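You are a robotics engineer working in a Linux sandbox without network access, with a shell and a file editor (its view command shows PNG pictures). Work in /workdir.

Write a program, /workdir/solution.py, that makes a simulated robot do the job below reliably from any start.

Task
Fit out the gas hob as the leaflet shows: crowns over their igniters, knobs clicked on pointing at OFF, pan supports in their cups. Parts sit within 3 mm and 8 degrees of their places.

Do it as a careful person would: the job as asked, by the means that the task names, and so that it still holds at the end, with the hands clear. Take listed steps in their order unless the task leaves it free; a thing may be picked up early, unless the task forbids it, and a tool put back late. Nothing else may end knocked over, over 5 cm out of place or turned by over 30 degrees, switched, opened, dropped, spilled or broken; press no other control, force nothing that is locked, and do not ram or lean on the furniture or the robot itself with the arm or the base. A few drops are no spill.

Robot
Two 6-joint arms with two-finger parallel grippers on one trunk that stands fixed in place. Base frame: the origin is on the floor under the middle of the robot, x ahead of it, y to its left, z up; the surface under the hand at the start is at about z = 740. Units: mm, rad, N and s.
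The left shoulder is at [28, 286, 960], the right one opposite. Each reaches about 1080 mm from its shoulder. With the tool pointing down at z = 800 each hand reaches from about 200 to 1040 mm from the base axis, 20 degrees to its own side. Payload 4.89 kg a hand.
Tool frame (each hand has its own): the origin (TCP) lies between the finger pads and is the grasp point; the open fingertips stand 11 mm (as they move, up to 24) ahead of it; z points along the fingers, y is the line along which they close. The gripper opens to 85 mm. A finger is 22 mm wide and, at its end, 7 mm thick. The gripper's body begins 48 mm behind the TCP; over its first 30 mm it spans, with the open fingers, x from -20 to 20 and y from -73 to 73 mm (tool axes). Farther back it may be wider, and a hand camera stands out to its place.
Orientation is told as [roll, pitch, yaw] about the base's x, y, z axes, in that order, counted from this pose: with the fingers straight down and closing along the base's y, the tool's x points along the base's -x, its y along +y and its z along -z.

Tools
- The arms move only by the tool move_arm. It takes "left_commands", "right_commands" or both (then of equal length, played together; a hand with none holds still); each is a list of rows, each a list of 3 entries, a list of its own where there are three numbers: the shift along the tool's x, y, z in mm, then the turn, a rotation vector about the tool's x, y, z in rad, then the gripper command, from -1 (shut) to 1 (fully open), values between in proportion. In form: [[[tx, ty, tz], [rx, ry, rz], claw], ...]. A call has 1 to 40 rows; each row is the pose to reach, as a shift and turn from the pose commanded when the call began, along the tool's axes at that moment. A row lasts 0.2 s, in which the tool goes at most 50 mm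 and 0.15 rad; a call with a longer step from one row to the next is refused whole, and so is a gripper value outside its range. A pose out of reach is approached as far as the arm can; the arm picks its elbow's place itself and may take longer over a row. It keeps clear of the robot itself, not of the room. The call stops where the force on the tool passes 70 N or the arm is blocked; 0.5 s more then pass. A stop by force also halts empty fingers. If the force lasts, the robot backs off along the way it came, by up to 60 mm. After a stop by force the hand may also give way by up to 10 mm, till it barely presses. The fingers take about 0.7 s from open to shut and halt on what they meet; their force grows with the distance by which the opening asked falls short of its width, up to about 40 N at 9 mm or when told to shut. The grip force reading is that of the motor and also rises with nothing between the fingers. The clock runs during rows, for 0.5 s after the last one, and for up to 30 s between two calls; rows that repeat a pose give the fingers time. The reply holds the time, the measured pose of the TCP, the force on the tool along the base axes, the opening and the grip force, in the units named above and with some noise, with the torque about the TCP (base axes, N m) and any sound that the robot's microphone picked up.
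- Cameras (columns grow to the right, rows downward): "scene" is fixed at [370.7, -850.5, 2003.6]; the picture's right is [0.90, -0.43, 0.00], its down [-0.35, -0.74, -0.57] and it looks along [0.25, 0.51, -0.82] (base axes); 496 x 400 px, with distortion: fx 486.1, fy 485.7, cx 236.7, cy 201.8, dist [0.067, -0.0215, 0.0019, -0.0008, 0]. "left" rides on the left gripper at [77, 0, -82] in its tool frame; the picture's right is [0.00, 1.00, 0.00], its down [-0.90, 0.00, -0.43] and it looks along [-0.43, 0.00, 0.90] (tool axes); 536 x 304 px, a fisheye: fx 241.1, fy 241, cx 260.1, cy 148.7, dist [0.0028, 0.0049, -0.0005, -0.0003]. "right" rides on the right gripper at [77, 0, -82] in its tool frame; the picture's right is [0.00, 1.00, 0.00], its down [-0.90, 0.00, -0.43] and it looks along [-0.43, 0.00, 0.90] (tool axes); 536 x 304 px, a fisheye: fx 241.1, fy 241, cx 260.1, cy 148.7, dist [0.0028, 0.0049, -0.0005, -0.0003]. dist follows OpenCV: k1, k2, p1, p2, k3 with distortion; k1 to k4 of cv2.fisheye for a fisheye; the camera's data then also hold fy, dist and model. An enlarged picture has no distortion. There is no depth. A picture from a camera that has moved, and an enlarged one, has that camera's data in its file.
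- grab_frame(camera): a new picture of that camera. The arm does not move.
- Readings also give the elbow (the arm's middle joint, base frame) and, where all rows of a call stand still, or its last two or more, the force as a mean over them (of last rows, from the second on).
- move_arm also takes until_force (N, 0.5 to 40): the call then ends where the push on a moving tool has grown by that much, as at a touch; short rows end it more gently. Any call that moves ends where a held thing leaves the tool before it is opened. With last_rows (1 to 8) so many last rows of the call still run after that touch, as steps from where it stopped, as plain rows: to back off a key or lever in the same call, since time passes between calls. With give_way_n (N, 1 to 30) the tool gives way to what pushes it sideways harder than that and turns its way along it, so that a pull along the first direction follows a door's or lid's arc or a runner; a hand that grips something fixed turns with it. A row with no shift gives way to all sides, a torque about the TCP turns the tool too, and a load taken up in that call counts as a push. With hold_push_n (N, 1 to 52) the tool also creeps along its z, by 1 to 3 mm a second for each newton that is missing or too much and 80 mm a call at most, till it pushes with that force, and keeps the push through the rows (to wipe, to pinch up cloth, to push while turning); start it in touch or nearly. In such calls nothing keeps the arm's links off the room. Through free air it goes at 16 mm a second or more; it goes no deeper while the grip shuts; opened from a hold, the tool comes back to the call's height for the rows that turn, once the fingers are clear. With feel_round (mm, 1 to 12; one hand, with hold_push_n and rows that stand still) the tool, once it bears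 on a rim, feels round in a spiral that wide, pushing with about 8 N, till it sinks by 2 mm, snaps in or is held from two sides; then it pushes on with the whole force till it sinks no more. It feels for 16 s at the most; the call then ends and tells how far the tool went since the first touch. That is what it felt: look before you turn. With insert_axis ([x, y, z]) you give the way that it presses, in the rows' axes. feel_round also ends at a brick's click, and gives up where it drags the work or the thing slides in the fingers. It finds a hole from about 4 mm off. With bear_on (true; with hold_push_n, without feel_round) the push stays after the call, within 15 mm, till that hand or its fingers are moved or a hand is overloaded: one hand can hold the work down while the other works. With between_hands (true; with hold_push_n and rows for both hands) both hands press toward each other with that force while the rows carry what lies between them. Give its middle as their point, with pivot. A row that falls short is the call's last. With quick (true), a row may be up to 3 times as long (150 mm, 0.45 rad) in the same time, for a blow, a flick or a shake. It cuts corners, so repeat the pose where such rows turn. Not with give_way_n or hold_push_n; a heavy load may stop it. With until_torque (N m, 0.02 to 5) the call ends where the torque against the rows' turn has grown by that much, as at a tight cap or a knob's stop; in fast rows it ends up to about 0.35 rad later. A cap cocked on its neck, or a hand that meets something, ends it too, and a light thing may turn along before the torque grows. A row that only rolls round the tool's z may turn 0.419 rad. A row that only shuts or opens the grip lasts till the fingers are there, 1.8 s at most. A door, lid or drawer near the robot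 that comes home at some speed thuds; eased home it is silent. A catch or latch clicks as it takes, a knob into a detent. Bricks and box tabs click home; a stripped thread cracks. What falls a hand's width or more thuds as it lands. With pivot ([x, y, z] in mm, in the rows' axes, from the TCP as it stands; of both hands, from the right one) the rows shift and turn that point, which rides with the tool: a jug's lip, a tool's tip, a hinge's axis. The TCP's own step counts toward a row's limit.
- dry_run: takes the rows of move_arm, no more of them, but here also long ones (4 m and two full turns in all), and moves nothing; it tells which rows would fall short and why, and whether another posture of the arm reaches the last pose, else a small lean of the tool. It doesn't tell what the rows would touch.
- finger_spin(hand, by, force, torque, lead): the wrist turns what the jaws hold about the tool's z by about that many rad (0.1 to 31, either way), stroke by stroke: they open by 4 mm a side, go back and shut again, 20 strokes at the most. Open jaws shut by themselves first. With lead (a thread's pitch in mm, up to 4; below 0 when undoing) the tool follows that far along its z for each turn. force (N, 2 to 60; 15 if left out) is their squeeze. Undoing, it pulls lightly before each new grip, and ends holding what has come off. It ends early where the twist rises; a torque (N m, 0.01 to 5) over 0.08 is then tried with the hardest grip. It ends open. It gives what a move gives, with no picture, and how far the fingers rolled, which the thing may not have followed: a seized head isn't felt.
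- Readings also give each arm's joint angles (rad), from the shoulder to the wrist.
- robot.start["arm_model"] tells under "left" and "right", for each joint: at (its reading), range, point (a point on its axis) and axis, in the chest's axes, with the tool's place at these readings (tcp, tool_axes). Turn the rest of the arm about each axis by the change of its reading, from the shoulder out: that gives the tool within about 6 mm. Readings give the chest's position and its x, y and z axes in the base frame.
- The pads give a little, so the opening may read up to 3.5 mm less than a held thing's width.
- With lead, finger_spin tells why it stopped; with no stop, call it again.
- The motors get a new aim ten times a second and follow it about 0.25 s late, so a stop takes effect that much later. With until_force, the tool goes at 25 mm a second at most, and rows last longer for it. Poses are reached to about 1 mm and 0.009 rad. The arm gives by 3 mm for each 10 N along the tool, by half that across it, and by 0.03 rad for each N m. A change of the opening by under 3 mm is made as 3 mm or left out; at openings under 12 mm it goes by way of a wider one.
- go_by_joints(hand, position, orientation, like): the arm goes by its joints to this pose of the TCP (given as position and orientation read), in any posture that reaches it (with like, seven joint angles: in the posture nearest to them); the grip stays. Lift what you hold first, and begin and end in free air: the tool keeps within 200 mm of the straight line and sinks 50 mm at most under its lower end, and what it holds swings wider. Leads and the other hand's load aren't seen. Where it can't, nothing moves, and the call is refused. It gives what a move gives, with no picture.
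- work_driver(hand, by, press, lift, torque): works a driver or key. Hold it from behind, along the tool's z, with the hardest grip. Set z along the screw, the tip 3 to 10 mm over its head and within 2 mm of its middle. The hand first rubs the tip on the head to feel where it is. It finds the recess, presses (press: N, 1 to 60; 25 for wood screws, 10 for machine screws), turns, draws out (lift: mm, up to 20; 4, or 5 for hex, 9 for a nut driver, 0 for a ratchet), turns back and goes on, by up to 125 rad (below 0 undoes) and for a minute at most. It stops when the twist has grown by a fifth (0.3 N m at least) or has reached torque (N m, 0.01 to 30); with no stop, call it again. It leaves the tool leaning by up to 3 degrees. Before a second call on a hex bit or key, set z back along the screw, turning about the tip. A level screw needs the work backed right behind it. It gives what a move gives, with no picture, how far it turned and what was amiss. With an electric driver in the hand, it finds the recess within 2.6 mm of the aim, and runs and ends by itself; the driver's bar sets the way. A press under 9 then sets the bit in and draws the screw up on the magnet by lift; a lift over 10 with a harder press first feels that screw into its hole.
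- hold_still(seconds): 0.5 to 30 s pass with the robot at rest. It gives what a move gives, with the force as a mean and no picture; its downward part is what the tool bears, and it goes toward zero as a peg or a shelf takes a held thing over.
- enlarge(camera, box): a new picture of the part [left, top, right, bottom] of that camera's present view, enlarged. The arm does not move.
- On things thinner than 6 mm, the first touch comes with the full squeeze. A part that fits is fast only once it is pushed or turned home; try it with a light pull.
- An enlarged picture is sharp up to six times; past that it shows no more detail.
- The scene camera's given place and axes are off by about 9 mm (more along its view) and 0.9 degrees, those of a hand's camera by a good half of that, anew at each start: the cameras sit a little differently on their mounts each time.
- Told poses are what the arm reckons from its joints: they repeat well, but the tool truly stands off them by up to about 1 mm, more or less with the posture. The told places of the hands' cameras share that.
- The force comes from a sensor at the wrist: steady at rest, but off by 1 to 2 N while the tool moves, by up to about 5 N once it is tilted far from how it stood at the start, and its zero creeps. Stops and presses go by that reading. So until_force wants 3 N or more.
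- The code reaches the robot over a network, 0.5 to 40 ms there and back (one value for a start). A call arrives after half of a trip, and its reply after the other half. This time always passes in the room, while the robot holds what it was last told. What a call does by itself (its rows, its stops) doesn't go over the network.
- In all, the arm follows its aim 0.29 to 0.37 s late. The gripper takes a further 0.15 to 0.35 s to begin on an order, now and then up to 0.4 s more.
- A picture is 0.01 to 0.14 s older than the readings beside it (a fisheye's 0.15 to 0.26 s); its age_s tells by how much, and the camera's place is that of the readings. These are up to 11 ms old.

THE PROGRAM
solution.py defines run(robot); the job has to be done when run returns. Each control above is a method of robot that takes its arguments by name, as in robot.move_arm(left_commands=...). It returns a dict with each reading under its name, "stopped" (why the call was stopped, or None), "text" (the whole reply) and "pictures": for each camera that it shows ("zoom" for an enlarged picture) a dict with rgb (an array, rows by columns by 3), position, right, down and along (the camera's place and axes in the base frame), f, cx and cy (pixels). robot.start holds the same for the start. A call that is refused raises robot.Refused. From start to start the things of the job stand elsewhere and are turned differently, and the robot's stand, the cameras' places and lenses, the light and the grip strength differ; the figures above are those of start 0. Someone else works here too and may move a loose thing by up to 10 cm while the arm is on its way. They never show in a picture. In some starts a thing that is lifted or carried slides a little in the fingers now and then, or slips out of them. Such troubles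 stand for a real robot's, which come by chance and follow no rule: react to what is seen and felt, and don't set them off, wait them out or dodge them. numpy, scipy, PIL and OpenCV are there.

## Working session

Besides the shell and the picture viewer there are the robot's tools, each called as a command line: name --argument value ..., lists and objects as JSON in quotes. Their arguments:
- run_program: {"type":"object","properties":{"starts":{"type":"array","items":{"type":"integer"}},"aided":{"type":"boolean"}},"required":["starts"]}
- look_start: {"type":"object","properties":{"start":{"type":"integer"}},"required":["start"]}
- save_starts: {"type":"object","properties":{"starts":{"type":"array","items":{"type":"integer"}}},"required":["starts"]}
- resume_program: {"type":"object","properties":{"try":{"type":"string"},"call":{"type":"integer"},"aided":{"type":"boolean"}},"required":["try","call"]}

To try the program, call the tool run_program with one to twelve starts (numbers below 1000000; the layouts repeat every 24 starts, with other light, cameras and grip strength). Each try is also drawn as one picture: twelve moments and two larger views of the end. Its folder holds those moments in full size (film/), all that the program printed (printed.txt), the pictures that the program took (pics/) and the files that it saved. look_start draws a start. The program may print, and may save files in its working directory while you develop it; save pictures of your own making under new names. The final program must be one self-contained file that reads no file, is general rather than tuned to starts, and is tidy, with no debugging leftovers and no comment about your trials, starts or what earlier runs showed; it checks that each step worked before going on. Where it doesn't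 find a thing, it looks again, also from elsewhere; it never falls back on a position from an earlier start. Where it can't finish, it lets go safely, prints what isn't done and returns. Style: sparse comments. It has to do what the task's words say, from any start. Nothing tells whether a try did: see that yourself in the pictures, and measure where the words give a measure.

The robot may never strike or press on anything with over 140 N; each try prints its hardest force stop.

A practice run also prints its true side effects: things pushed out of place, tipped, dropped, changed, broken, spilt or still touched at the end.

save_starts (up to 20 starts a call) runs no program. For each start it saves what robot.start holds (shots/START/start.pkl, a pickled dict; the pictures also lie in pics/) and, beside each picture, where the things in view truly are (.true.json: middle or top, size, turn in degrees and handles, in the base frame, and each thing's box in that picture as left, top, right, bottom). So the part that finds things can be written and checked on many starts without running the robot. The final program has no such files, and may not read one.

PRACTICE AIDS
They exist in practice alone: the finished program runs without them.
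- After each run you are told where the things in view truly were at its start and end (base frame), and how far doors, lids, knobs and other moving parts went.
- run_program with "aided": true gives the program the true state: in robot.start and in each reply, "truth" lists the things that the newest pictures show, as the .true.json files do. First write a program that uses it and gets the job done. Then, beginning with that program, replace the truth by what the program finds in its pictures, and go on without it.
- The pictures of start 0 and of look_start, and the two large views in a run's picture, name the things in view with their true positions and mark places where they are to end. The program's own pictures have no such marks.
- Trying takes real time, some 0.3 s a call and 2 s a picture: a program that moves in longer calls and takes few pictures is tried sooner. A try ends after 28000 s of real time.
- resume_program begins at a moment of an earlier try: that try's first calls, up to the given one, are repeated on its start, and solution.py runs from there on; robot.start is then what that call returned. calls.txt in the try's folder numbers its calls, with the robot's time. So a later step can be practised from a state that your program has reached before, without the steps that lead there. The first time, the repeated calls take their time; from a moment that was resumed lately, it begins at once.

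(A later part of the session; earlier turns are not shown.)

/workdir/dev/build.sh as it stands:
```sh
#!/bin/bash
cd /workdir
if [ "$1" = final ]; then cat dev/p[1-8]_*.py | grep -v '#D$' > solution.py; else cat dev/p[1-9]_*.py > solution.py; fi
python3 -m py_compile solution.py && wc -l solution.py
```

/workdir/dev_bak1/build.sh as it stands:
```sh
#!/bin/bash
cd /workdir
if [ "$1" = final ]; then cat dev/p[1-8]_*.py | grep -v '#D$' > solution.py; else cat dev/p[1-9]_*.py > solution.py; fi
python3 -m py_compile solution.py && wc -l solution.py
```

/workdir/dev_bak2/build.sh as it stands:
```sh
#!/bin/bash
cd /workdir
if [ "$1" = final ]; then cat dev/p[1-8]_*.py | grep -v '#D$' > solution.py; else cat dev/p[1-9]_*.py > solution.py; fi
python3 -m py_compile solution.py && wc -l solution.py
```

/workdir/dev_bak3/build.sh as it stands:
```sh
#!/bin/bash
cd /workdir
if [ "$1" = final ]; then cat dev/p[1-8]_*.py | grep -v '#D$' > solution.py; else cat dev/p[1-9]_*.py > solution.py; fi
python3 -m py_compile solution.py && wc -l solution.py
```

```bash
cd /workdir; cat dev/p1_models.py
```

```text
"""Fits out a gas hob in the leaflet's order: crowns, caps, bezels, knobs, pan supports.

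Poses are 4x4 matrices in mm. A part's frame lies under its middle with z up; the hob's
frame lies in the middle of its plate with x pointing from the knobs to the burners.
"""
from contextlib import suppress
from functools import cached_property, lru_cache
from itertools import product

import cv2
import numpy as np
from numpy.linalg import inv, norm
from scipy.spatial.transform import Rotation

PLATE_LEVEL, TABLE = 782.0, -42.4
BURNERS = {"large": (76.7, -108.1, 33.0), "medium": (136.5, 108.1, 27.0), "small": (-37.6, 108.1, 21.0)}
SPINDLES = [(-175.4, y) for y in (75.0, 0.0, -75.0)]
SUPPORTS = {"long": (49.4, 108.1, 166.7), "square": (76.8, -108.1, 86.1)}
SUPPORT_SIDE = 86.1
CUPS = [(x + a * half, y + b * SUPPORT_SIDE) for x, y, half in SUPPORTS.values() for a in (-1, 1) for b in (-1, 1)]

HOVER, STAND_OFF = 38.0, 70.0
YAWS = np.arange(-18, 18) * np.pi / 18
TILTS = (0, 0.15, 0.3, 0.42, 0.54, 0.64, 0.74, 0.84, -0.15, -0.3)
PLAIN, DARK, MARK = range(3)
FELL_SHORT = "it fell short"

DOWN = np.diag([-1.0, 1.0, -1.0, 1.0])
CAMERA = np.array([[0, -0.9032, -0.4293, 77], [1, 0, 0, 0], [0, -0.4293, 0.9032, -82], [0, 0, 0, 1]])


# ---------------------------------------------------------------- geometry

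def frame(shift=(0, 0, 0), turn=(0, 0, 0)):
    pose = np.eye(4)
    pose[:3, :3] = Rotation.from_rotvec(turn).as_matrix()
    pose[:3, 3] = shift
    return pose


def spin(angle):
    return frame(turn=(0, 0, angle))


def raised(pose, height):
    return frame((0, 0, height)) @ pose


def apply(pose, points):
    return np.asarray(points, float) @ pose[:3, :3].T + pose[:3, 3]


def turn_of(pose):
    return Rotation.from_matrix(pose[:3, :3]).as_rotvec()


def yaw_of(pose):
    return np.arctan2(pose[1, 0], pose[0, 0])


def tilt_of(pose):
    return np.arccos(np.clip(pose[2, 2], -1, 1))


def blend(a, b, share):
    step = inv(a) @ b
    return a @ frame(step[:3, 3] * share, turn_of(step) * share)


def gap(a, b):
    return norm(a[:3, 3] - b[:3, 3]), norm(turn_of(inv(a) @ b))


def unit(vectors):
    return vectors / (norm(vectors, axis=-1, keepdims=True) + 1e-9)


class Shape:
    """Upright tubes and boxes, and points along the edges that a picture shows of them.

    A DARK edge counts only where it is the outline, and is darker on its inner side; a MARK is brighter on its left.
    """

    def __init__(self):
        self.tubes, self.boxes, self.pins = [], [], []
        self.points, self.tangents, self.looks = np.zeros((0, 3)), np.zeros((0, 3)), np.zeros(0, int)

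    def add_edge(self, points, tangents, look):
        self.points = np.vstack([self.points, points])
        self.tangents = np.vstack([self.tangents, tangents])
        self.looks = np.r_[self.looks, [look] * len(points)]

    def circle(self, x, y, z, r, look=PLAIN, count=None):
        a = np.linspace(0, 2 * np.pi, count or int(16 + 1.6 * r), endpoint=False) + 0.03
        self.add_edge(np.c_[x + r * np.cos(a), y + r * np.sin(a), z + 0 * a], np.c_[-np.sin(a), np.cos(a), 0 * a], look)

    def line(self, start, end, look=PLAIN, pitch=2.0):
        along = np.subtract(end, start, dtype=float)
        count = max(2, int(norm(along) / pitch))
        self.add_edge(start + (np.arange(count)[:, None] + 0.5) / count * along, np.tile(unit(along), (count, 1)), look)

    def tube(self, x, y, inner, outer, low, high):
        self.tubes.append((x, y, inner, outer, low, high))

    def box(self, a, b):
        self.boxes.append((np.minimum(a, b), np.maximum(a, b)))

    def drum(self, x, y, r, low, high, look, inner=0):
        self.tube(x, y, inner, r, low, high)
        self.circle(x, y, low, r, look)
        self.circle(x, y, high, r, look)

    def pin(self, x, y, r, low, high, look):
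        self.tube(x, y, 0, r, low, high)
        self.pins.append((x, y, r, low + 2, high - 1, look))

    def bar(self, a, b, pitch):
        self.box(a, b)
        for z in (a[2], b[2]):
            corners = [(a[0], a[1], z), (b[0], a[1], z), (b[0], b[1], z), (a[0], b[1], z)]
            for k in range(4):
                self.line(corners[k - 1], corners[k], DARK, pitch)

    def edges(self, eye):
        points, tangents, looks = [self.points], [self.tangents], [self.looks]
        for x, y, r, low, high, look in self.pins:
            bearing = np.arctan2(eye[1] - y, eye[0] - x)
            spread = np.arccos(min(1, r / np.hypot(eye[0] - x, eye[1] - y)))
            for a in (bearing - spread, bearing + spread):
                points.append(np.linspace((x + r * np.cos(a), y + r * np.sin(a), low),
                                          (x + r * np.cos(a), y + r * np.sin(a), high), 8))
                tangents.append(np.tile((0.0, 0.0, 1.0), (8, 1)))
                looks.append(np.full(8, look))
        return np.vstack(points), np.vstack(tangents), np.concatenate(looks)

    def hides(self, points, eye, slack=0.25):
        """Tells for each point whether a solid lies between it and the eye."""
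        way = eye - points
        way[np.abs(way) < 1e-9] = 1e-9
        hidden = np.zeros(len(points), bool)
        for low, high in self.boxes:
            a, b = (low + slack - points) / way, (high - slack - points) / way
            hidden |= np.minimum(np.maximum(a, b).min(1), 1) > np.maximum(np.minimum(a, b).max(1), 0)
        flat = (way[:, :2] ** 2).sum(1)
        for x, y, inner, outer, low, high in self.tubes:
            offset = points[:, :2] - (x, y)
            middle = -(offset * way[:, :2]).sum(1) / flat
            miss = ((offset + middle[:, None] * way[:, :2]) ** 2).sum(1)
            a, b = (low + slack / 3 - points[:, 2]) / way[:, 2], (high - slack / 3 - points[:, 2]) / way[:, 2]
            enter, leave = np.maximum(np.minimum(a, b), 0), np.minimum(np.maximum(a, b), 1)
            chords = []
            for r in (outer - slack, inner and inner + slack):
                half = np.sqrt(np.maximum(r * r - miss, 0) / flat)
                chords.append(np.maximum(np.minimum(leave, middle + half) - np.maximum(enter, middle - half), 0))
            hidden |= chords[0] - chords[1] > 1e-9
        return hidden

    def distance(self, points):
        """The least distance of the points from the solids."""
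        least = np.inf
        for low, high in self.boxes:
            least = min(least, (np.maximum(np.maximum(low - points, points - high), 0) ** 2).sum(1).min())
        for x, y, _, outer, low, high in self.tubes:
            beside = np.maximum(np.hypot(points[:, 0] - x, points[:, 1] - y) - outer, 0)
            least = min(least, (beside ** 2 + np.maximum(np.maximum(low - points[:, 2], points[:, 2] - high), 0) ** 2).min())
        return np.sqrt(least)

    @cached_property
    def bounds(self):
        return self.skin.min(0), self.skin.max(0)

    @cached_property
    def skin(self):
        """Points spread over the solids' surfaces."""
        points = []
        for low, high in self.boxes:
            pitch = np.clip((high - low).min() / 2.5, 7, 18)
            grid = np.stack(np.meshgrid(*[np.linspace(a, b, int((b - a) / pitch) + 2) for a, b in zip(low, high)]), -1)
            points.append(grid[((grid == low) | (grid == high)).any(-1)])
        for x, y, _, r, low, high in self.tubes:
            a, z = (v.ravel() for v in np.meshgrid(np.arange(16) * np.pi / 8, np.linspace(low, high, int((high - low) / 20) + 2)))
            points.append(np.c_[x + r * np.cos(a), y + r * np.sin(a), z])
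        return np.vstack(points)


# ---------------------------------------------------------------- models

def hob_shape(with_seats):
    shape = Shape()
    for x, y in CUPS:
        shape.tube(x, y, 5.35, 8.95, 0, 3.0)
        shape.tube(x, y, 6.9, 8.95, 0, 4.75)
        for z, r in ((0, 8.95), (4.75, 8.95), (0, 5.35), (3.0, 5.35)):
            shape.circle(x, y, z, r, DARK)
    for x, y in SPINDLES:
        shape.drum(x, y, 8.95, 0, 6.2, DARK)
        shape.tube(x, y, 0, 7.4, 0, 7.8)
        shape.drum(x + 27, y, 2.2, -0.2, 0, DARK)
        if with_seats:
            shape.pin(x, y, 3, 8, 23, PLAIN)
            shape.circle(x, y, 24, 2)
        else:
            shape.tube(x, y, 0, 3.6, 0, 24)
    for x, y, r in BURNERS.values() if with_seats else ():
        shape.drum(x, y, r + 0.85, 0, 8, PLAIN, r - 3.6)
        shape.tube(x, y, r - 5.1, r + 0.85, 0, 6.5)
        for z, inner in ((8, r - 3.6), (6.5, r - 5.1), (0, r - 5.1)):
            shape.circle(x, y, z, inner)
        shape.pin(x - r - 7.5, y, 2.7, 0, 19.5, PLAIN)
        shape.circle(x - r - 7.5, y, 23.1, 1)
    return shape


def crown_shape(r):
    shape = Shape()
    shape.tube(0, 0, r - 10.1, r - 5.5, 0, 7)
    shape.tube(0, 0, r - 10.1, r - 0.1, 7, 13)
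    shape.tube(0, 0, r - 9.7, r - 0.4, 13, 20)
    shape.circle(0, 0, 20, r - 0.45, count=90)
    for z, radius in ((0, r - 10.1), (0, r - 7), (7, r - 0.1), (13, r - 10.1)):
        shape.circle(0, 0, z, radius)
    shape.drum(-r - 7.5, 0, 6.7, 7, 12, PLAIN, 3.6)
    for z in (7, 12):
        shape.circle(-r - 7.5, 0, z, 3.6)
    return shape


def cap_shape(r):
    shape = Shape()
    shape.tube(0, 0, 0, r - 12.5, 0, 8)
    shape.tube(0, 0, 0, 5, 8, 14)
    shape.drum(0, 0, r + 0.1, 8, 11.8, DARK)
    return shape


def bezel_shape():
    shape = Shape()
    shape.tube(0, 0, 9.4, 21, 1, 7)
    shape.drum(0, 0, 21, 0, 8, PLAIN, 10.4)
    for z, r in ((8, 10.4), (7, 9.4), (1, 9.4)):
        shape.circle(0, 0, z, r)
    return shape


def knob_shape():
    shape = Shape()
    shape.tube(0, 0, 0, 18, 0, 11.8)
    shape.circle(0, 0, 0, 18)
    shape.circle(0, 0, 0, 4.6, count=36)
    shape.circle(0, 0, 11.8, 18, DARK)
    shape.bar((-17, -5.7, 11), (17, 5.7, 26), 2)
    shape.bar((-16.2, -4.7, 11), (16.2, 4.7, 27.8), 2)
    mark = [(4.9, -1.3, 28.1), (15.1, -1.3, 28.1), (15.1, 1.3, 28.1), (4.9, 1.3, 28.1)]
    for k in range(4):
        shape.line(mark[k - 1], mark[k], MARK, 0.8)
    return shape


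def support_shape(half, burners):
    shape, side = Shape(), SUPPORT_SIDE
    for s in (-1, 1):
        shape.bar((s * half - 3.7, -side - 3.7, 31.3), (s * half + 3.7, side + 3.7, 39), 6)
        shape.bar((-half - 3.7, s * side - 3.7, 31.3), (half + 3.7, s * side + 3.7, 39), 6)
        shape.bar((s * (burners[-1] + 26.1), -3, 37), (s * (half + 2.8), 3, 46.7), 6)
        for x in burners:
            shape.bar((x - 3, s * 26.1, 37), (x + 3, s * (side + 2.8), 46.7), 6)
        for x in (-half, half):
            shape.pin(x, s * side, 4.35, 0, 31.3, DARK)
    if len(burners) > 1:
        shape.bar((-3.4, -side, 31.4), (3.4, side, 39), 6)
        shape.bar((burners[0] + 26.1, -3, 37), (burners[1] - 26.1, 3, 46.7), 6)
    return shape


def leaflet_shape():
    shape = Shape()
    shape.box((0, -205, 0), (190, 205, 2))
    shape.line((0, -205, 1), (0, 205, 1), pitch=14)
    for y in (-205, 205):
        shape.line((0, y, 2), (190, y, 2), pitch=10)
        shape.line((0, y, 2), (144, y, 252), pitch=10)
    for z in range(0, 252, 12):
        shape.box((0.57 * (z + 12), -205, z), (0.57 * (z + 12) + 8, 205, z + 12))
    return shape


def carton_shape():
    shape = Shape()
    shape.box((0, -115, 0), (150, 115, 76))
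    for z in (0, 76):
        shape.line((0, -115, z), (0, 115, z), pitch=8)
    for y in (-115, 115):
        shape.line((0, y, 76), (150, y, 76), pitch=8)
    return shape


def fingertip(opening):
    """How far the fingertips stand ahead of the TCP."""
    return 11.5 + 57.15 * (np.sqrt(1 - (opening / 114.3 - 0.095) ** 2) - 0.761)


@lru_cache(maxsize=None)
def gripper_shape(opening):
    shape, tip, pad = Shape(), fingertip(opening), opening / 2
    for s in (-1, 1):
        shape.box((-11.5, s * (pad - 0.5), tip - 38), (11.5, s * (pad + 7.5), tip))
        shape.box((-11.5, s * (pad + 5), tip - 55), (11.5, s * (pad + 17), tip - 12))
        shape.box((-20, s * (pad + 1), tip - 60), (20, s * (pad + 30), tip - 39))
        shape.box((-20, s * min(pad + 1, 12), -85), (20, s * (62 + pad / 4), tip - 56))
    shape.box((-38, -40, -150), (38, 40, -70))
    return shape


def solid_boxes(*corners):
    shape = Shape()
    for a, b in zip(corners[::2], corners[1::2]):
        shape.box(a, b)
    return shape


class Kind:
    """A kind of part; turns tells how many ways round it fits (0: any), usual the share of its edges that shows."""

    def __init__(self, family, size, shape, radius, turns):
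        self.family, self.name = family, f"{size} {family}".strip()
        self.shape, self.radius, self.turns = shape, radius, turns
        self.usual = 0.68 if family == "crown" else 0.88
        self.waist = {"crown": 13, "cap": 10.5, "bezel": 4, "knob": 6, "support": 35}[family]

    @cached_property
    def rests(self):
        """The ways in which it may lie after a fall, upright first; each is a list of poses, one for each roll."""
        over, side = (np.pi, [0]), (np.pi / 2, YAWS[::3])
        on_fin = 2.05, np.pi / 2 + np.array([-0.3, 0, 0.3])
        ways = {"crown": [over, side], "cap": [over], "knob": [over, side, on_fin]}.get(self.family, [])
        return [[self.toppled(tilt, roll) for roll in rolls] for tilt, rolls in [(0, [0])] + ways]

    def toppled(self, tilt, roll):
        pose = frame(turn=(0, tilt, 0)) @ frame((0, 0, -self.waist), (0, 0, roll))
        return raised(pose, -apply(pose, self.shape.skin)[:, 2].min())


HOB_MARKS, HOB = hob_shape(False), hob_shape(True)
HOB_BODY = solid_boxes((-233, -235, TABLE), (265, 235, -1))
SIDE_WALL = solid_boxes((-700, 760, TABLE), (600, 1000, 700))
CAMERA_BODY = solid_boxes((35, -22, -125), (100, 22, -72), (-60, -18, -110), (-35, 18, -78))
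LEAFLET, CARTON = leaflet_shape(), carton_shape()
CROWNS = {size: Kind("crown", size, crown_shape(r), r, 1) for size, (_, _, r) in BURNERS.items()}
CAPS = {size: Kind("cap", size, cap_shape(r + 2), r + 2, 0) for size, (_, _, r) in BURNERS.items()}
BEZEL, KNOB = Kind("bezel", "", bezel_shape(), 21, 0), Kind("knob", "", knob_shape(), 18, 1)
LONG = Kind("support", "long", support_shape(SUPPORTS["long"][2], (-87, 87)), 193, 2)
SQUARE = Kind("support", "square", support_shape(SUPPORTS["square"][2], (0,)), 128, 4)
ROUND_KINDS = [*CROWNS.values(), *CAPS.values(), BEZEL, KNOB]
```

```bash
cd /workdir; cat dev/p2_vision.py
```

```text
# ---------------------------------------------------------------- pictures

class View:
    """A picture of a hand camera; lens holds that camera's place on its mount and its scale error."""

    def __init__(self, picture, lens, opening):
        self.picture, self.lens, self.gripper = picture, lens, gripper_shape(round(opening))
        self.opening = opening  #D
        self.told = frame(picture["position"])
        self.told[:3, :3] = Rotation.from_matrix(np.c_[picture["right"], picture["down"], picture["along"]]).as_matrix()
        self.tool = self.told @ inv(CAMERA)
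        self.image = np.sqrt(np.asarray(picture["rgb"], np.float32) + 4)
        self.gradient, self.fields = gradients(self.image, 1.0), {}

    @property
    def pose(self):
        return self.told @ frame(self.lens[:3], self.lens[3:6])

    def project(self, points):
        return project(self.picture, points, 1 + self.lens[6])

    def clear(self, points, margin=5):
        """Tells which points (camera frame) lie in the picture and clear of the fingers."""
        height, width = self.image.shape[:2]
        u, v = self.project(points).T
        seen = (u > margin) & (u < width - 1 - margin) & (v > margin) & (v < height - 1 - margin)
        seen &= unit(points)[:, 2] > 0.5
        mount = inv(self.tool) @ self.pose
        seen[seen] = ~self.gripper.hides(apply(mount, points[seen]), mount[:3, 3])
        return seen

    def edges(self, shape, pose, others=()):
        """The visible edge points of a shape and their tangents, with their pixels, normals and signs of contrast."""
        local = inv(self.pose) @ pose
        eye = inv(local)[:3, 3]
        points, tangents, looks = shape.edges(eye)
        keep = np.flatnonzero(self.clear(apply(local, points)))
        keep = keep[~shape.hides(points[keep], eye)]
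        for other, place in others:
            into = inv(place) @ pose
            keep = keep[~other.hides(apply(into, points[keep]), apply(into, eye), -0.3)]
        points, tangents, dark, marked = points[keep], tangents[keep], looks[keep] == DARK, looks[keep] == MARK
        across = np.cross(unit(points - eye), tangents)
        keep = norm(across, axis=1) > 0.3
        across = 0.4 * unit(across)
        pixels = self.project(apply(local, points))
        along = unit(self.project(apply(local, points + 0.2 * tangents)) - pixels)
        normals, signs = np.c_[-along[:, 1], along[:, 0]], -1.0 * marked
        if dark.any():
            ahead, behind = (shape.hides(eye + 1.5 * (points + s * across - eye), eye, 0) for s in (1, -1))
            keep &= ~dark | (ahead != behind)
            side = np.sign(((self.project(apply(local, points + across)) - pixels) * normals).sum(1))
            signs += dark * side * np.where(ahead, -1, 1)
        return points[keep], tangents[keep], pixels[keep], normals[keep], signs[keep]

    def nearest_edges(self, pixels, normals, signs, reach):
        """Searches along each normal; gives the offset of the best edge and its strength."""
        steps = np.arange(-np.ceil(reach) - 1, np.ceil(reach) + 1.1, 0.5)
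        u, v = ((pixels[:, k, None] + steps * normals[:, k, None]).astype(np.float32) for k in (0, 1))
        gu, gv = (cv2.remap(g, u, v, cv2.INTER_CUBIC) for g in self.gradient)
        nu, nv = normals[:, 0, None, None], normals[:, 1, None, None]
        across = gu * nu + gv * nv
        size = norm(across, axis=2) * (across.sum(2) * signs[:, None] >= 0)
        inner = size[:, 1:-1]
        peaks = (inner >= size[:, :-2]) & (inner > size[:, 2:]) & (inner > 1.5 * norm(gu * nv - gv * nu, axis=2)[:, 1:-1])
        score = peaks * np.minimum(inner, 1 + 0.2 * inner) * np.exp(-(steps[1:-1] / reach) ** 2)
        best, rows = score.argmax(1) + 1, np.arange(len(pixels))
        before, peak, after = size[rows, best - 1], size[rows, best], size[rows, best + 1]
        offsets = steps[best] + np.clip(0.25 * (before - after) / np.minimum(before - 2 * peak + after, -1e-6), -0.5, 0.5)
        return offsets, peak * (score.max(1) > 0)

    def field(self, step):
        if step not in self.fields:
            small = cv2.resize(self.image, None, fx=1 / step, fy=1 / step, interpolation=cv2.INTER_AREA)
            self.fields[step] = edge_field(*gradients(small, 1.0), 0.5)
        return self.fields[step]

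    def colours(self, points):
        pixels = self.project(apply(inv(self.pose), points)).astype(np.float32)
        return cv2.remap(self.image, pixels[None], None, cv2.INTER_LINEAR, borderMode=cv2.BORDER_REPLICATE)[0]

    def best_shift(self, pixels, normals, signs, span):
        """The shift in pixels, within the span, that lays edge points best on the picture's edges, and its score."""
        step = int(np.clip(span / 12, 1, 4))
        cells = int(min(span / step, 60)) + 1
        field = cv2.copyMakeBorder(self.field(step), *[cells + 1] * 4, cv2.BORDER_CONSTANT)
        nu, nv = normals.T
        weights = np.c_[nu * nu - nv * nv, 2 * nu * nv, signs * nu, signs * nv] / (1 + np.abs(signs))[:, None]
        places = np.rint((pixels + 0.5) / step + 0.5).astype(int)
        score = sum(field[v:v + 2 * cells + 1, u:u + 2 * cells + 1] @ w for (u, v), w in zip(places, weights.astype(np.float32)))
        _, best, _, at = cv2.minMaxLoc(score)
        return (np.array(at) - cells) * step, best / len(pixels)

    def pixels_per_mm(self, pose, points):
        return self.picture["f"] / np.median(norm(apply(pose, points) - self.pose[:3, 3], axis=1))


def project(picture, points, scale=1.0):
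    x, y, z = np.atleast_2d(points).T
    if picture.get("model") == "fisheye":
        r = np.hypot(x, y) + 1e-9
        angle = np.arctan2(r, z)
        gain = angle * np.polyval(np.r_[picture["dist"][::-1], 1], angle ** 2) / r
    else:
        gain = 1 / np.maximum(z, 1)
    return np.c_[picture["cx"] + scale * picture["f"] * gain * x,
                 picture["cy"] + scale * picture.get("fy", picture["f"]) * gain * y]


def gradients(image, blur):
    smooth = cv2.GaussianBlur(image, (0, 0), blur)
    return cv2.Sobel(smooth, cv2.CV_32F, 1, 0) / 8, cv2.Sobel(smooth, cv2.CV_32F, 0, 1) / 8


def edge_field(gu, gv, faint):
    """Per pixel: the edge's doubled direction, then the direction towards the brighter side."""
    power = (gu * gu + gv * gv).sum(2) + faint ** 2
    root = np.sqrt(3 * power)
    return np.dstack([(gu * gu - gv * gv).sum(2) / power, 2 * (gu * gv).sum(2) / power, gu.sum(2) / root, gv.sum(2) / root])


def adjust(views, shape, place, spread, reaches, others=()):
    """Finds the values x, within their spread, at which the shape at place(x, view number) meets the pictures' edges."""
    spread = np.asarray(spread, float)
    x = np.zeros(len(spread))
    for reach in reaches:
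        found = []
        for k, view in enumerate(views):
            pose = place(x, k)
            points, _, pixels, normals, signs = view.edges(shape, pose, others)
            if len(points) >= 8:
                span = max(reach * view.pixels_per_mm(pose, points), 1.5)
                if reach > 3:
                    shift, score = view.best_shift(pixels, normals, signs, span)
                    offsets, strength = normals @ shift, np.full(len(points), score)
                else:
                    offsets, strength = view.nearest_edges(pixels, normals, signs, span)
                good = strength > 0.12
                found.append((k, points[good], (pixels + offsets[:, None] * normals)[good], normals[good],
                              np.sqrt(np.minimum(strength[good] / 0.6, 1))))
        if sum(len(item[1]) for item in found) < 8:
            break

        def misses(values):
            parts = []
            for k, points, targets, normals, weights in found:
                pose = place(values, k)
                pixels = views[k].project(apply(inv(views[k].pose) @ pose, points))
                parts.append(weights * ((pixels - targets) * normals).sum(1))
            return np.concatenate(parts)

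        miss = misses(x)
        slopes = np.stack([(misses(x + step) - miss) / 1e-3 for step in np.diag(spread * 1e-3)], 1)
        for _ in range(4):
            weights = 0.25 / (1 + (miss / max(0.5, 1.5 * np.median(np.abs(miss)))) ** 2)
            x = x - spread * np.linalg.solve(slopes.T @ (slopes * weights[:, None]) + np.eye(len(x)),
                                             slopes.T @ (weights * miss) + x / spread)
            miss = misses(x)
    place(x, 0)
    return x


def agreement(views, shape, pose, others=()):
    """The share of the shape's visible edges that the pictures show."""
    hits = []
    for view in views:
        points, _, pixels, normals, signs = view.edges(shape, pose, others)
        if len(points):
            near = max(1.0, 0.35 * view.pixels_per_mm(pose, points))
            offsets, strength = view.nearest_edges(pixels, normals, signs, 1.5 * near)
            hits.extend((np.abs(offsets) < near) * np.clip(strength / 0.15 - 0.7, 0, 1))
    return float(np.mean(hits)) if len(hits) >= 20 else 0.0


def plan_view(view, plane, xs, ys):
    """The picture as seen from above on a plane's grid (rows along y), and where it is valid."""
    local = inv(view.pose) @ plane

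    def grid(step):
        x, y = np.meshgrid(xs[::step], ys[::step])
        return apply(local, np.c_[x.ravel(), y.ravel(), np.zeros(x.size)]), x.shape

    points, size = grid(1)
    pixels = view.project(points).astype(np.float32).reshape(*size, 2)
    coarse, small = grid(4)
    valid = cv2.erode(view.clear(coarse, 2).reshape(small).astype(np.uint8), np.ones((3, 3), np.uint8))
    return cv2.remap(view.image, pixels, None, cv2.INTER_LINEAR), cv2.resize(valid, size[::-1], interpolation=cv2.INTER_NEAREST)


def peaks_of(score, apart, least, count):
    tops = (score >= cv2.dilate(score, np.ones((2 * apart + 1,) * 2, np.uint8))) & (score > least)
    rows, columns = np.nonzero(tops)
    order = np.argsort(-score[rows, columns])[:count]
    return rows[order], columns[order]


def spot_hob(view, level):
    """Matches the dark cups and spindle bosses; gives the hob's rough pose and how many of them agree."""
    xs, ys = (view.pose[k, 3] + np.arange(-500, 600, 2.0) for k in (0, 1))
    image, valid = plan_view(view, frame((0, 0, level)), xs, ys)
    grey = cv2.GaussianBlur(image.mean(2), (0, 0), 1)
    around = cv2.morphologyEx(grey, cv2.MORPH_CLOSE, cv2.getStructuringElement(cv2.MORPH_ELLIPSE, (19, 19)))
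    dark = cv2.GaussianBlur(1 - grey / np.maximum(around, 1), (0, 0), 3)
    ring = np.zeros((25, 25), np.uint8)
    cv2.circle(ring, (12, 12), 11, 1)
    rows, columns = peaks_of((dark - cv2.dilate(dark, ring)) * valid, 6, 0.04, 30)
    spots = xs[columns] + 1j * ys[rows]
    marks = np.array(CUPS + SPINDLES) @ (1, 1j)
    best = None, 0
    for a, b in zip(*np.triu_indices(len(marks), 1)):
        turns = (spots[None, :] - spots[:, None]) / (marks[b] - marks[a])
        for i, j in zip(*np.nonzero(np.abs(np.abs(turns) - 1) < 0.07)):
            apart = np.abs((spots[i] + (marks - marks[a]) * turns[i, j])[:, None] - spots)
            near = apart.min(1) < 8
            if near.sum() > best[1]:
                mine, theirs = marks[near], spots[apart.argmin(1)[near]]
                angle = np.angle(((theirs - theirs.mean()) * np.conj(mine - mine.mean())).sum())
                middle = theirs.mean() - mine.mean() * np.exp(1j * angle)
                best = frame((middle.real, middle.imag, level), (0, 0, angle)), near.sum()
    return best


def calibrate(views, hob):
    """Fits the camera's place on its mount, and the hob's pose, to pairs of pictures from several sides."""
    lens = views[0].lens
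    stands = (len(views) + 1) // 2

    def place(x, k):
        lens[:] = x[:7]
        return frame(x[11:].reshape(-1, 3)[k // 2]) @ hob @ frame(x[7:10], (0, 0, x[10]))

    x = adjust(views, HOB_MARKS, place, [4, 4, 7] + [0.006] * 3 + [0.005, 15, 15, 10, 0.03] + [0.06] * 3 * stands,
               (28, 12, 6, 3, 1.5, 0.8, 0.5, 0.5))
    return hob @ frame(x[7:10], (0, 0, x[10])), [agreement([view], HOB_MARKS, place(x, k)) for k, view in enumerate(views)]


def ground_grid(view, level, pitch):
    """Grid lines round the place that the camera looks at, and the cells that it sees steeply enough."""
    eye = view.pose[:3, 3]
    reach = 1.15 * (eye[2] - level)
    xs, ys = (np.arange(eye[k] - reach, eye[k] + reach, pitch) for k in (0, 1))
    return xs, ys, np.hypot(*np.meshgrid(xs - eye[0], ys - eye[1])) < reach


def yellowness(colours):
    return (colours[..., 1] - colours[..., 2]) / np.maximum(colours[..., 0], 4)


def round_spots(view, level):
    """Places on a level where the picture shows something round or made of brass, with their scores."""
    pitch = 1.5
    xs, ys, steep = ground_grid(view, level, pitch)
    image, valid = plan_view(view, frame((0, 0, level)), xs, ys)
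    field = edge_field(*gradients(image, 1.0), 0.5) * valid[..., None]
    x, y = np.meshgrid(*[np.arange(-27, 28) * pitch] * 2)
    brass = cv2.GaussianBlur((yellowness(image) > 0.22) * valid * 1.0, (0, 0), 7)

    def circles(r):
        ring = np.exp(-((np.hypot(x, y) - r) / pitch) ** 2) * np.exp(2j * np.arctan2(y, x))
        ring /= np.abs(ring).sum()
        return np.maximum(cv2.filter2D(field[..., 0], -1, ring.real) + cv2.filter2D(field[..., 1], -1, ring.imag), 0)

    scores = [0.42 * np.tanh(brass / 0.08) + 0.02 * brass, np.sqrt(circles(10) * circles(21)), *map(circles, range(17, 37, 2))]
    score = np.max(scores, 0) * valid * steep
    return [(xs[j], ys[i], score[i, j]) for i, j in zip(*peaks_of(score, 16, 0.3, 30))]


def scan(views, shape, poses, cell, seen_at=None, others=()):
    """Scores many poses of a shape at once, to within cell mm, by the edges visible at one pose, or else by all."""
    score, count = np.zeros(len(poses)), 1
    for view in views:
        points, tangents, signs = shape.points, shape.tangents, 0
        if seen_at is not None:
            points, tangents, _, _, signs = view.edges(shape, seen_at, others)
        if len(points) == 0:
            continue
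        step = int(np.clip(round(cell * view.pixels_per_mm(poses[len(poses) // 2], points)), 1, 5))
        local = inv(view.pose) @ np.array(poses)
        pixels, ahead = (view.project((p @ local[:, :3, :3].transpose(0, 2, 1) + local[:, None, :3, 3]).reshape(-1, 3))
                         for p in (points, points + 0.2 * tangents))
        nv, nu = (unit(ahead - pixels) * (1, -1)).reshape(len(poses), -1, 2).transpose(2, 0, 1)
        places = ((pixels + 0.5) / step - 0.5).astype(np.float32).reshape(len(poses), -1, 2)
        field = cv2.remap(view.field(step), places, None, cv2.INTER_LINEAR).transpose(2, 0, 1)
        match = field[0] * (nu * nu - nv * nv) + field[1] * 2 * nu * nv + signs * (field[2] * nu + field[3] * nv)
        score, count = score + np.maximum(match / (1 + np.abs(signs)), -0.1).sum(1), count + len(points)
    return score / count


def settle(views, shape, pose, spread, reaches, others=()):
    """Fits a pose; spread holds how far it may be off along and about the base's axes."""
    def place(x, _):
        return frame(pose[:3, 3] + x[:3], x[3:]) @ frame(-pose[:3, 3]) @ pose

    return place(adjust(views, shape, place, np.maximum(spread, 1e-4), reaches, others), 0)


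def find_near(views, shape, pose, extent):
    """Searches a range of x, y and yaw round a pose for a large standing thing."""
    for step in (2, 1):
        pitch = np.array([2, 2, 0.01]) * step ** 2
        xs, ys, yaws = (np.arange(-e, e + p / 2, p) for e, p in zip(extent, pitch))
        turns = [spin(yaw) for yaw in yaws]
        poses = [shifted @ turn for shifted in [pose @ frame((x, y, 0)) for x in xs for y in ys] for turn in turns]
        scores = scan(views, shape, poses, 2 * step)
        pose, extent = poses[scores.argmax()], 1.5 * pitch
    return pose


def find_support(views, kind, level, hidden=()):
    """Matches a support's dark bars on a level; hidden lists shapes and poses that are not to be taken for it."""
    pitch, plane = 3.0, frame((0, 0, level + 39))
    eyes = np.array([view.pose[:2, 3] for view in views])
    xs, ys = (np.arange(eyes[:, k].min() - 420, eyes[:, k].max() + 420, pitch) for k in (0, 1))
    dark, count = np.zeros((2, len(ys), len(xs)), np.float32)
    for view in views:
        image, valid = plan_view(view, plane, xs, ys)
        valid = valid * (np.hypot(*np.meshgrid(xs - view.pose[0, 3], ys - view.pose[1, 3])) < 1.3 * (view.pose[2, 3] - level))
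        grey = image.mean(2)
        around = cv2.morphologyEx(grey, cv2.MORPH_CLOSE, cv2.getStructuringElement(cv2.MORPH_ELLIPSE, (7, 7)))
        dark += valid * np.clip((1 - grey / np.maximum(around, 1)) / 0.3, 0, 1)
        count += valid
    dark /= np.maximum(count, 1)

    def draw(canvas, shape, pose, origin, value, width):
        for low, high in shape.boxes:
            ends = (low + high) / 2 + np.outer((-0.5, 0.5), (high - low) * (high - low == (high - low).max()))
            a, b = np.rint(16 * (apply(pose, ends)[:, :2] - origin) / pitch).astype(int).tolist()
            cv2.line(canvas, a, b, value, width, shift=4)

    for shape, pose in hidden:
        draw(dark, shape, pose, (xs[0], ys[0]), 0, 6)
    dark = cv2.GaussianBlur(cv2.dilate(dark, np.ones((2, 2), np.uint8)), (0, 0), 0.8)
    best = 0, None
    for yaw in np.arange(0, 2 * np.pi / kind.turns, 0.04):
        bars = np.zeros((141, 141), np.float32)
        draw(bars, kind.shape, spin(yaw), (-70 * pitch,) * 2, 1, 1)
        _, score, _, (j, i) = cv2.minMaxLoc(cv2.filter2D(dark, -1, bars / bars.sum(), borderType=cv2.BORDER_CONSTANT))
        if score > best[0]:
            best = score, frame((xs[j], ys[i], level), (0, 0, yaw))
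    return best


def settle_aslant(views, shape, pose):
    """Fits a support that may lie aslant, as across the hob's edge."""
    top, tilts = frame((0, 0, 39)), np.arange(-3, 4) * 0.1
    turns = [pose @ top @ frame(turn=turn) @ inv(top) for turn in product(tilts, tilts, (-0.04, 0, 0.04))]
    shifts = [frame(shift) for shift in product((-6, 0, 6), (-6, 0, 6), range(-20, 41, 10))]
    poses = [shift @ turn for shift in shifts for turn in turns]
    starts = np.argsort(-scan(views, shape, poses, 5, pose))[:12:3]
    fits = [settle(views, shape, poses[k], (5, 5, 8, 0.08, 0.08, 0.04), (6, 3, 3, 2, 2, 1, 1)) for k in starts]
    return max(fits, key=lambda fit: agreement(views, shape, fit))


def locate(view, kind, starts, reach, tilt=0.0):
    """Finds a round part near the likeliest of some poses; with tilt, it may also lean and lie higher."""
    def rough(pose):
        points, _, pixels, normals, signs = view.edges(kind.shape, pose)
        if len(points) < 20:
            return 0
        return np.sqrt(len(points)) * view.best_shift(pixels, normals, signs, reach * view.pixels_per_mm(pose, points))[1]

    loose = 40 * tilt, tilt, tilt
    reaches = (reach, 2.5, 2.5, 2.5, 1.2, 1.2, 0.6) if tilt else (reach, 2.5, 1.2, 0.6)
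    poses = [settle([view], kind.shape, start, (reach, reach, *loose, 0.1 * (len(starts) > 1)), reaches)
             for start in sorted(starts, key=rough)[-4:]]
    if kind.family == "crown":
        poses = [turn_to_eye([view], kind, pose, np.pi) for pose in poses]
    pose = max(poses, key=lambda p: agreement([view], kind.shape, p))
    return settle([view], kind.shape, pose, (1, 1, *np.divide(loose, 4), 0.05 * kind.turns), (1.2, 0.6, 0.5))


def turn_to_eye(views, kind, pose, reach):
    eye = Shape()
    for r in (3.6, 6.7):
        eye.circle(-kind.radius - 7.5, 0, 12 if apply(inv(pose), views[0].pose[:3, 3])[2] > 9 else 7, r)
    poses = [pose @ spin(yaw) for yaw in np.arange(-reach, reach, 0.012)]
    return poses[np.argmax(scan(views, eye, poses, 0.2) + scan(views, eye, poses, 0.6))]


def likeness(view, kind, pose):
    """How well a picture bears out a round part at a pose, by its edges and its colour; about 1 for a full match."""
    def colours(radius, z):
        return view.colours(apply(pose, np.c_[radius * np.cos(YAWS), radius * np.sin(YAWS), z + 0 * YAWS]))

    fits = True
    if kind.family == "crown":
        fits = tilt_of(pose) > 2.5 or np.mean(yellowness(colours(kind.radius - 4.5, 17)) > 0.17) > 0.4
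    elif kind is not BEZEL:
        rim, middle, ground = (np.median(colours(kind.radius * share, kind.waist)) for share in (0.7, 0.3, 1.8))
        fits = max(rim, middle) < 0.88 * ground
    return agreement([view], kind.shape, pose) / kind.usual * (1 if fits else 0.6)


def identify(view, guess, fallen=None):
    """The kind and pose of the round part that an enlarged picture shows near a guess, if any.

    A part of the fallen kind may also be toppled, or rest on something.
    """
    def fit(kind, rests, tilt=0.0):
        flat = abs(rests[0][2, 2]) > 0.9
        yaws = YAWS if kind is KNOB or not flat else YAWS[::12 if kind.turns else 36]
        leans = [np.eye(4)] + [frame((0, 0, 0.25 * kind.radius), 0.25 * spin(way)[:3, 0]) for way in YAWS[::4] if flat and tilt]
        pose = locate(view, kind, [guess @ lean @ spin(yaw) @ rest for lean, yaw, rest in product(leans, yaws, rests)], 10, tilt)
        sunk = apply(pose, kind.shape.skin)[:, 2].min() < guess[2, 3] - 4
        doubt = (0.1 + 0.1 * (tilt_of(pose) > 1)) * bool(tilt) + sunk
        log("   fit", kind.name, tilt, tilt_of(pose), likeness(view, kind, pose) - doubt) if fallen is kind else 0  #D
        return likeness(view, kind, pose) - doubt, kind, pose

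    postures = fallen.rests if fallen else []
    fits = [fit(kind, [np.eye(4)]) for kind in ROUND_KINDS] + [fit(fallen, rests) for rests in postures[1:]]
    if max(share for share, _, _ in fits) < 0.75:
        fits += [fit(fallen, rests, 0.2) for rests in postures]
    share, kind, pose = max(fits, key=lambda item: item[0])
    keep("spot", view, kind, pose, guess=guess)  #D
    log("spot", guess[:2, 3], kind.name, share, describe(pose))  #D
    return (kind, pose) if share > 0.72 else None


def find_held(views, kind, grip):
    """Finds a part between the pads, where it may have slid and pitched; gives its pose in the tool's frame."""
    pads = views[0].tool @ frame((0, 0, 12))
    local = inv(pads) @ views[0].tool @ grip
    pitch = 1.6 / min(kind.radius, 110)
    turns = [frame(turn=(0, angle, 0)) @ local for angle in np.arange(-7, 8) * pitch]
    shifts = [pads @ frame((x, 0, z)) for x in np.arange(-7, 8) * 1.6 for z in np.arange(-6, 7) * 1.6]
    poses = [shift @ turn for shift in shifts for turn in turns]
    scores = scan(views, kind.shape, poses, 0.7, pads @ local)
    fits = []
    for start in [pads @ local] + [poses[k] for k in np.argsort(-scores)[:16:5]]:
        def place(x, _):
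            return pads @ frame(x[:3], x[3:6]) @ inv(pads) @ start @ spin(x[6])

        spread = (1.5, 0.7, 1.5, 0.008, pitch, 0.008, 0.04 if kind.family == "crown" else 1e-4)
        pose = place(adjust(views, kind.shape, place, spread, (2, 1.2, 0.7, 0.5)), 0)
        fits.append((agreement(views, kind.shape, pose) + 0.04 * (not fits), pose))
    share, pose = max(fits, key=lambda fit: fit[0])
    if kind.family == "crown":
        pose = settle(views, kind.shape, turn_to_eye(views, kind, pose, 0.25), (0, 0, 0, 0, 0, 0.03), (0.7, 0.5))
    return inv(views[0].tool) @ pose, share
```

```bash
cd /workdir; dev/build.sh; sed -n 355,400p runs/027_start107/calls.txt | cut -c1-260
```

```text
1738 solution.py
355 693.5 s move_arm
356 693.6 s enlarge
357 696.7 s move_arm
358 696.8 s enlarge
359 699.5 s move_arm
360 699.5 s enlarge
361 703.9 s move_arm
362 703.9 s grab_frame
363 703.9 s enlarge
364 705.1 s move_arm
365 707.1 s move_arm
366 708.2 s move_arm
367 709.8 s move_arm
368 711.2 s move_arm
369 716.1 s move_arm
370 716.2 s grab_frame
371 716.2 s enlarge
372 717.5 s move_arm
373 719.4 s move_arm
374 720.2 s move_arm
375 722.0 s move_arm
376 724.3 s move_arm
377 726.1 s move_arm
378 743.4 s move_arm
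379 745.2 s move_arm
380 746.6 s move_arm
381 748.3 s move_arm
382 748.3 s grab_frame
383 748.4 s enlarge
384 749.6 s move_arm
385 751.5 s move_arm
386 752.3 s move_arm
387 753.2 s move_arm
388 754.9 s move_arm
389 757.2 s move_arm
390 759.0 s move_arm
391 764.6 s move_arm
392 766.1 s move_arm
393 767.7 s move_arm
394 767.8 s grab_frame
395 767.8 s enlarge
396 769.1 s move_arm
397 770.9 s move_arm
398 771.8 s move_arm
399 772.6 s move_arm
400 773.5 s move_arm
```

run_program --starts '[107]' --aided true

```text
start 107: the program ran to its end; ended at 3297 s after 1639 calls; force stops 0; side effects: none; picture: runs/028_start107/film.png
truly, at the start (base frame, mm): small burner crown middle [725.0, -238.0, 750.0], turned -76.0 degrees; small burner cap middle [818.0, -226.0, 747.0], turned -81.0 degrees; medium burner crown middle [729.0, -314.0, 750.0], turned -125.0 degrees; medium burner cap middle [831.0, -311.0, 747.0], turned -162.0 degrees; large burner crown middle [758.0, -434.0, 750.0], turned -124.0 degrees; large burner cap middle [1006.0, -328.0, 747.0], turned 123.0 degrees; knob bezel middle [885.0, -233.0, 744.0], turned -177.0 degrees; knob bezel middle [869.0, -485.0, 744.0], turned 64.0 degrees; knob bezel middle [626.0, -442.0, 744.0], turned 100.0 degrees; long pan support middle [647.0, 441.0, 763.0], turned -95.0 degrees; square pan support middle [572.0, -300.0, 763.0], turned -90.0 degrees; hob knob middle [999.0, 373.0, 754.0], turned -76.0 degrees; hob knob middle [1026.0, 468.0, 754.0], turned -97.0 degrees; hob knob middle [859.0, 609.0, 754.0], turned 81.0 degrees
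truly, at the end (base frame, mm): small burner crown middle [670.0, 173.0, 793.0], turned -90.0 degrees; small burner cap middle [677.0, 172.0, 803.0], turned 29.0 degrees; medium burner crown middle [845.0, 173.0, 793.0], turned -90.0 degrees; medium burner cap middle [852.0, 173.0, 803.0], turned -132.0 degrees; large burner crown middle [785.0, -43.0, 793.0], turned -90.0 degrees; large burner cap middle [792.0, -43.0, 803.0], turned 163.0 degrees; knob bezel middle [540.0, -11.0, 786.0], turned 152.0 degrees; knob bezel middle [540.0, 65.0, 786.0], turned 115.0 degrees; knob bezel middle [540.0, 140.0, 786.0], turned -160.0 degrees; long pan support middle [588.0, 514.0, 763.0], turned -120.0 degrees; square pan support middle [792.0, -43.0, 805.0], turned -90.0 degrees; hob knob middle [540.0, 65.0, 808.0], turned -90.0 degrees; hob knob middle [540.0, -10.0, 808.0], turned -90.0 degrees; hob knob middle [540.0, 140.0, 808.0], turned -90.0 degrees
Not fitted: long support.
```

```bash
cd /workdir; grep -n "long support" runs/028_start107/log.txt | head -5; L=$(grep -n "== long support" runs/028_start107/log.txt | head -1 | cut -d: -f1); sed -n "$L,+110p" runs/028_start107/log.txt | cut -c1-220
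```

```text
37:long support 0.826 0.908 [646.53 438.98 738.33 | 0.1 0.2 174.7]
264:== long support left True [646.53 438.98] [-0.    0.   -0.37] [0.   0.   0.16] t 679.8
266:sight long support [-0.13 -0.77 1.03 | -0.0 0.0 -0.0] 0.901
304:TROUBLE the long support does not go into its place t 801.8 [745.7 172.5 877.9] 6.0 
306:== long support left True [646.73 439.74] [-0.    0.   -0.35] [0.   0.   0.15] t 819.0
== long support left True [646.53 438.98] [-0.    0.   -0.37] [0.   0.   0.16] t 679.8
   #075 sight
sight long support [-0.13 -0.77 1.03 | -0.0 0.0 -0.0] 0.901
shut 6.0 6 42.7 [-0.4  0.9  1.6]
   #076 held
held [1.37 -0.31 3.46 | -0.3 0.3 0.2] 0.843 6.0
target [-0.37 -0.09 -0.08 | 0.0 0.0 -0.0] 0.748
trim [0.42 0.8  8.77] [-0.5 -0.2 -7.8]
down [-0.48  0.3   5.17] [-0.5  0.2 -7.7] 0
press 7 {'give_way_n': 2} [-1.3 -0.6 -0.7]  None
down [-0.08  0.9   5.07] [ 0.  -0.5 -5.7] 0
press 14 {'feel_round': 3} [ 0.5 -0.5 -4.2]   or is held from two sides; the commanded pose is now the measured one
down [-2.18  1.8   2.27] [ 0.5 -0.5 -4.2] 0
   #077 held
held [-0.68 -0.02 0.42 | -0.0 1.0 0.0] 0.851 6.0
target [-0.41 -0.01 -0.04 | 0.0 0.0 -0.0] 0.688
trim [-0.19 -0.12  8.76] [-0.9  0.2 -7.9]
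down [-0.59  0.48  4.46] [-1.4  0.5 -7.6] 0
press 7 {'give_way_n': 2} [ 0.4 -0.5 -1.8]  None
down [-1.19  0.58  2.76] [-0.6 -0.3 -7.3] 0
press 14 {'feel_round': 3} [ 1.7 -1.  -4.3]   or is held from two sides; the commanded pose is now the measured one
down [-2.99  1.58  2.66] [ 1.7 -1.  -4.3] 0
   #078 held
held [0.94 -0.01 -0.39 | -0.0 -1.4 0.0] 0.837 6.0
target [-0.54 -0.23 -0.03 | 0.0 0.0 -0.0] 0.714
trim [-0.99 -0.3   9.26] [ 0.  -0.3 -8.1]
down [-0.79 -0.1   5.86] [-0.5 -0.1 -7.1] 0
press 7 {'give_way_n': 2} [-1.8  0.9 -1.2]  None
down [-1.49  0.4   3.16] [-1.8  1.9 -7.2] 0
press 14 {'feel_round': 3} [-2.4 -2.2  2.1]  None
down [-3.89  2.    2.26] [ 0.  -0.8 -7.4] 0
   #079 held
held [3.89 -0.02 -0.93 | 0.0 -5.9 0.0] 0.778 6.0
target [-0.49 -0.09 -0.05 | 0.0 0.0 -0.0] 0.683
trim [ 0.27 -0.21  8.88] [-0.2 -0.1 -8.3]
down [0.27 0.19 6.18] [-0.2  0.6 -7.1] 0
press 7 {'give_way_n': 2} [-3.9  2.  -1.5]  None
down [-0.93  0.59  4.88] [ 0.1 -0.6 -5.9] 0
press 14 {'feel_round': 3} [-11.2   2.1   2.9]  None
down [-0.53  1.09  3.58] [ 0.6 -1.  -8.4] 0
TROUBLE the long support does not go into its place t 801.8 [745.7 172.5 877.9] 6.0 
set down [-1.4  -0.12  3.62]
== long support left True [646.73 439.74] [-0.    0.   -0.35] [0.   0.   0.15] t 819.0
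   #080 sight
sight long support [-1.29 1.48 0.05 | -0.0 -0.0 -0.1] 0.931
shut 6.0 6 43.1 [-0.2  1.4  1.5]
   #081 held
held [1.42 -0.59 3.39 | -0.1 0.1 0.0] 0.897 6.0
target [-0.42 -0.55 -0.01 | 0.0 -0.0 -0.0] 0.75
trim [-0.16  0.16  8.65] [-0.4  0.1 -7.5]
down [-0.16 -0.34  5.65] [ 0.1 -0.1 -7.5] 0
press 7 {'give_way_n': 2} [-3.9  2.5 -5. ]  None
down [-1.26  0.56  2.85] [ 0.   1.5 -7.1] 0
press 14 {'feel_round': 3} [ 1.2 -1.9 -6.9]   or is held from two sides; the commanded pose is now the measured one
down [-1.56  2.56  2.35] [ 1.2 -1.9 -6.9] 0
   #082 held
held [-0.30 0.09 -0.11 | 0.1 0.6 0.1] 0.9 6.0
target [-0.36 -0.35 -0.03 | 0.0 -0.0 -0.0] 0.68
trim [-0.14  0.08  9.07] [-0.1  0.2 -8. ]
down [0.16 0.18 5.77] [-0.3 -0.1 -6.8] 0
press 7 {'give_way_n': 2} [-0.7 -0.2 -2.6]  None
down [-0.84  0.98  3.97] [-0.1 -0.7 -5.5] 0
press 14 {'feel_round': 3} [ 1.5 -0.5 -2.6]   or is held from two sides; the commanded pose is now the measured one
down [-2.74  1.48  2.67] [ 1.5 -0.5 -2.6] 0
   #083 held
held [0.75 -0.03 0.37 | 0.0 -1.2 -0.0] 0.883 6.0
target [-0.31 -0.46 0.00 | 0.0 -0.0 -0.0] 0.738
trim [0.05 0.12 8.78] [-0.5 -0.7 -8. ]
down [0.95 0.32 6.38] [-0.2  0.5 -7. ] 0
press 7 {'give_way_n': 2} [-2.4  1.2 -1.1]  None
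down [-0.45  1.12  5.48] [-0.6  0.1 -7.2] 0
press 14 {'feel_round': 3} [ 3.9 -2.6 -4.3]   or is held from two sides; the commanded pose is now the measured one
down [-1.45  2.62  2.58] [ 3.9 -2.6 -4.3] 0
   #084 held
held [-0.96 0.09 -0.39 | 0.1 1.6 0.0] 0.872 6.0
target [-0.26 -0.39 -0.06 | 0.0 0.0 -0.0] 0.642
trim [-0.13  0.33  9.12] [ 0.  -0.2 -8.3]
down [-0.03  0.43  5.62] [-0.8 -0.7 -7.5] 0
press 7 {'give_way_n': 2} [-1.  -0.5 -3.9]  None
down [-1.33  0.73  4.22] [-0.6 -0.4 -7. ] 0
press 14 {'feel_round': 3} [ 0.5 -0.8 -3.4]   or is held from two sides; the commanded pose is now the measured one
down [-2.73  2.03  2.82] [ 0.5 -0.8 -3.4] 0
TROUBLE the long support does not go into its place t 912.5 [783.  173.3 876.3] 6.0 
set down [ 0.27 -0.08  3.82]
== long support left True [647.87 438.15] [-0.    0.    1.18] [0.  0.  1.7] t 928.9
   #085 sight
sight long support [-2.38 1.09 0.35 | 0.0 0.0 0.1] 0.819
shut 7.9 7.6 43.5 [-0.8  0.   1.9]
   #086 held
held [0.46 0.14 2.98 | 0.1 0.1 -0.1] 0.854 7.9
target [-0.20 -0.29 -0.07 | -0.0 0.0 0.0] 0.614
trim [0.38 0.36 9.5 ] [-0.7 -0.1 -7.7]
down [-0.02  0.36  2.9 ] [ 0.  -0.6 -6.2] 0
press 7 {'give_way_n': 2} [-0.6 -0.5 -2.1]  None
down [ 0.18 -0.04  3.7 ] [-0.2 -1.5 -6.2] 0
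press 14 {'feel_round': 3} [ 0.8 -1.8 -0.4]  None
down [-0.92  0.36  2.5 ] [ 0.7 -1.4 -6.9] 0
   #087 held
held [0.47 0.45 0.35 | 0.5 -0.4 -0.0] 0.854 7.9
target [0.15 -0.17 0.01 | -0.0 0.0 0.0] 0.649
trim [0.34 0.03 8.8 ] [ 0.1  0.2 -7.9]
down [-0.26 -0.07  2.7 ] [ 0.1 -0.1 -6.5] 0
press 7 {'give_way_n': 2} [ 0.7 -0.2 -2.3]  None
down [-0.06  0.03  2.9 ] [-0.1 -0.1 -6. ] 0
press 14 {'feel_round': 3} [-0.4 -0.1 -5.8]   or is held from two sides; the commanded pose is now the measured one
down [ 0.54 -0.47  2.6 ] [-0.4 -0.1 -5.8] 0
   #088 held
held [-0.61 -0.22 -0.13 | -0.3 0.6 0.1] 0.848 7.9
target [0.03 -0.12 -0.03 | -0.0 0.0 0.0] 0.607
trim [-0.74 -0.29  9.03] [-0.2 -0.5 -8. ]
down [0.16 0.01 2.63] [-1.1 -0.2 -5.6] 0
```

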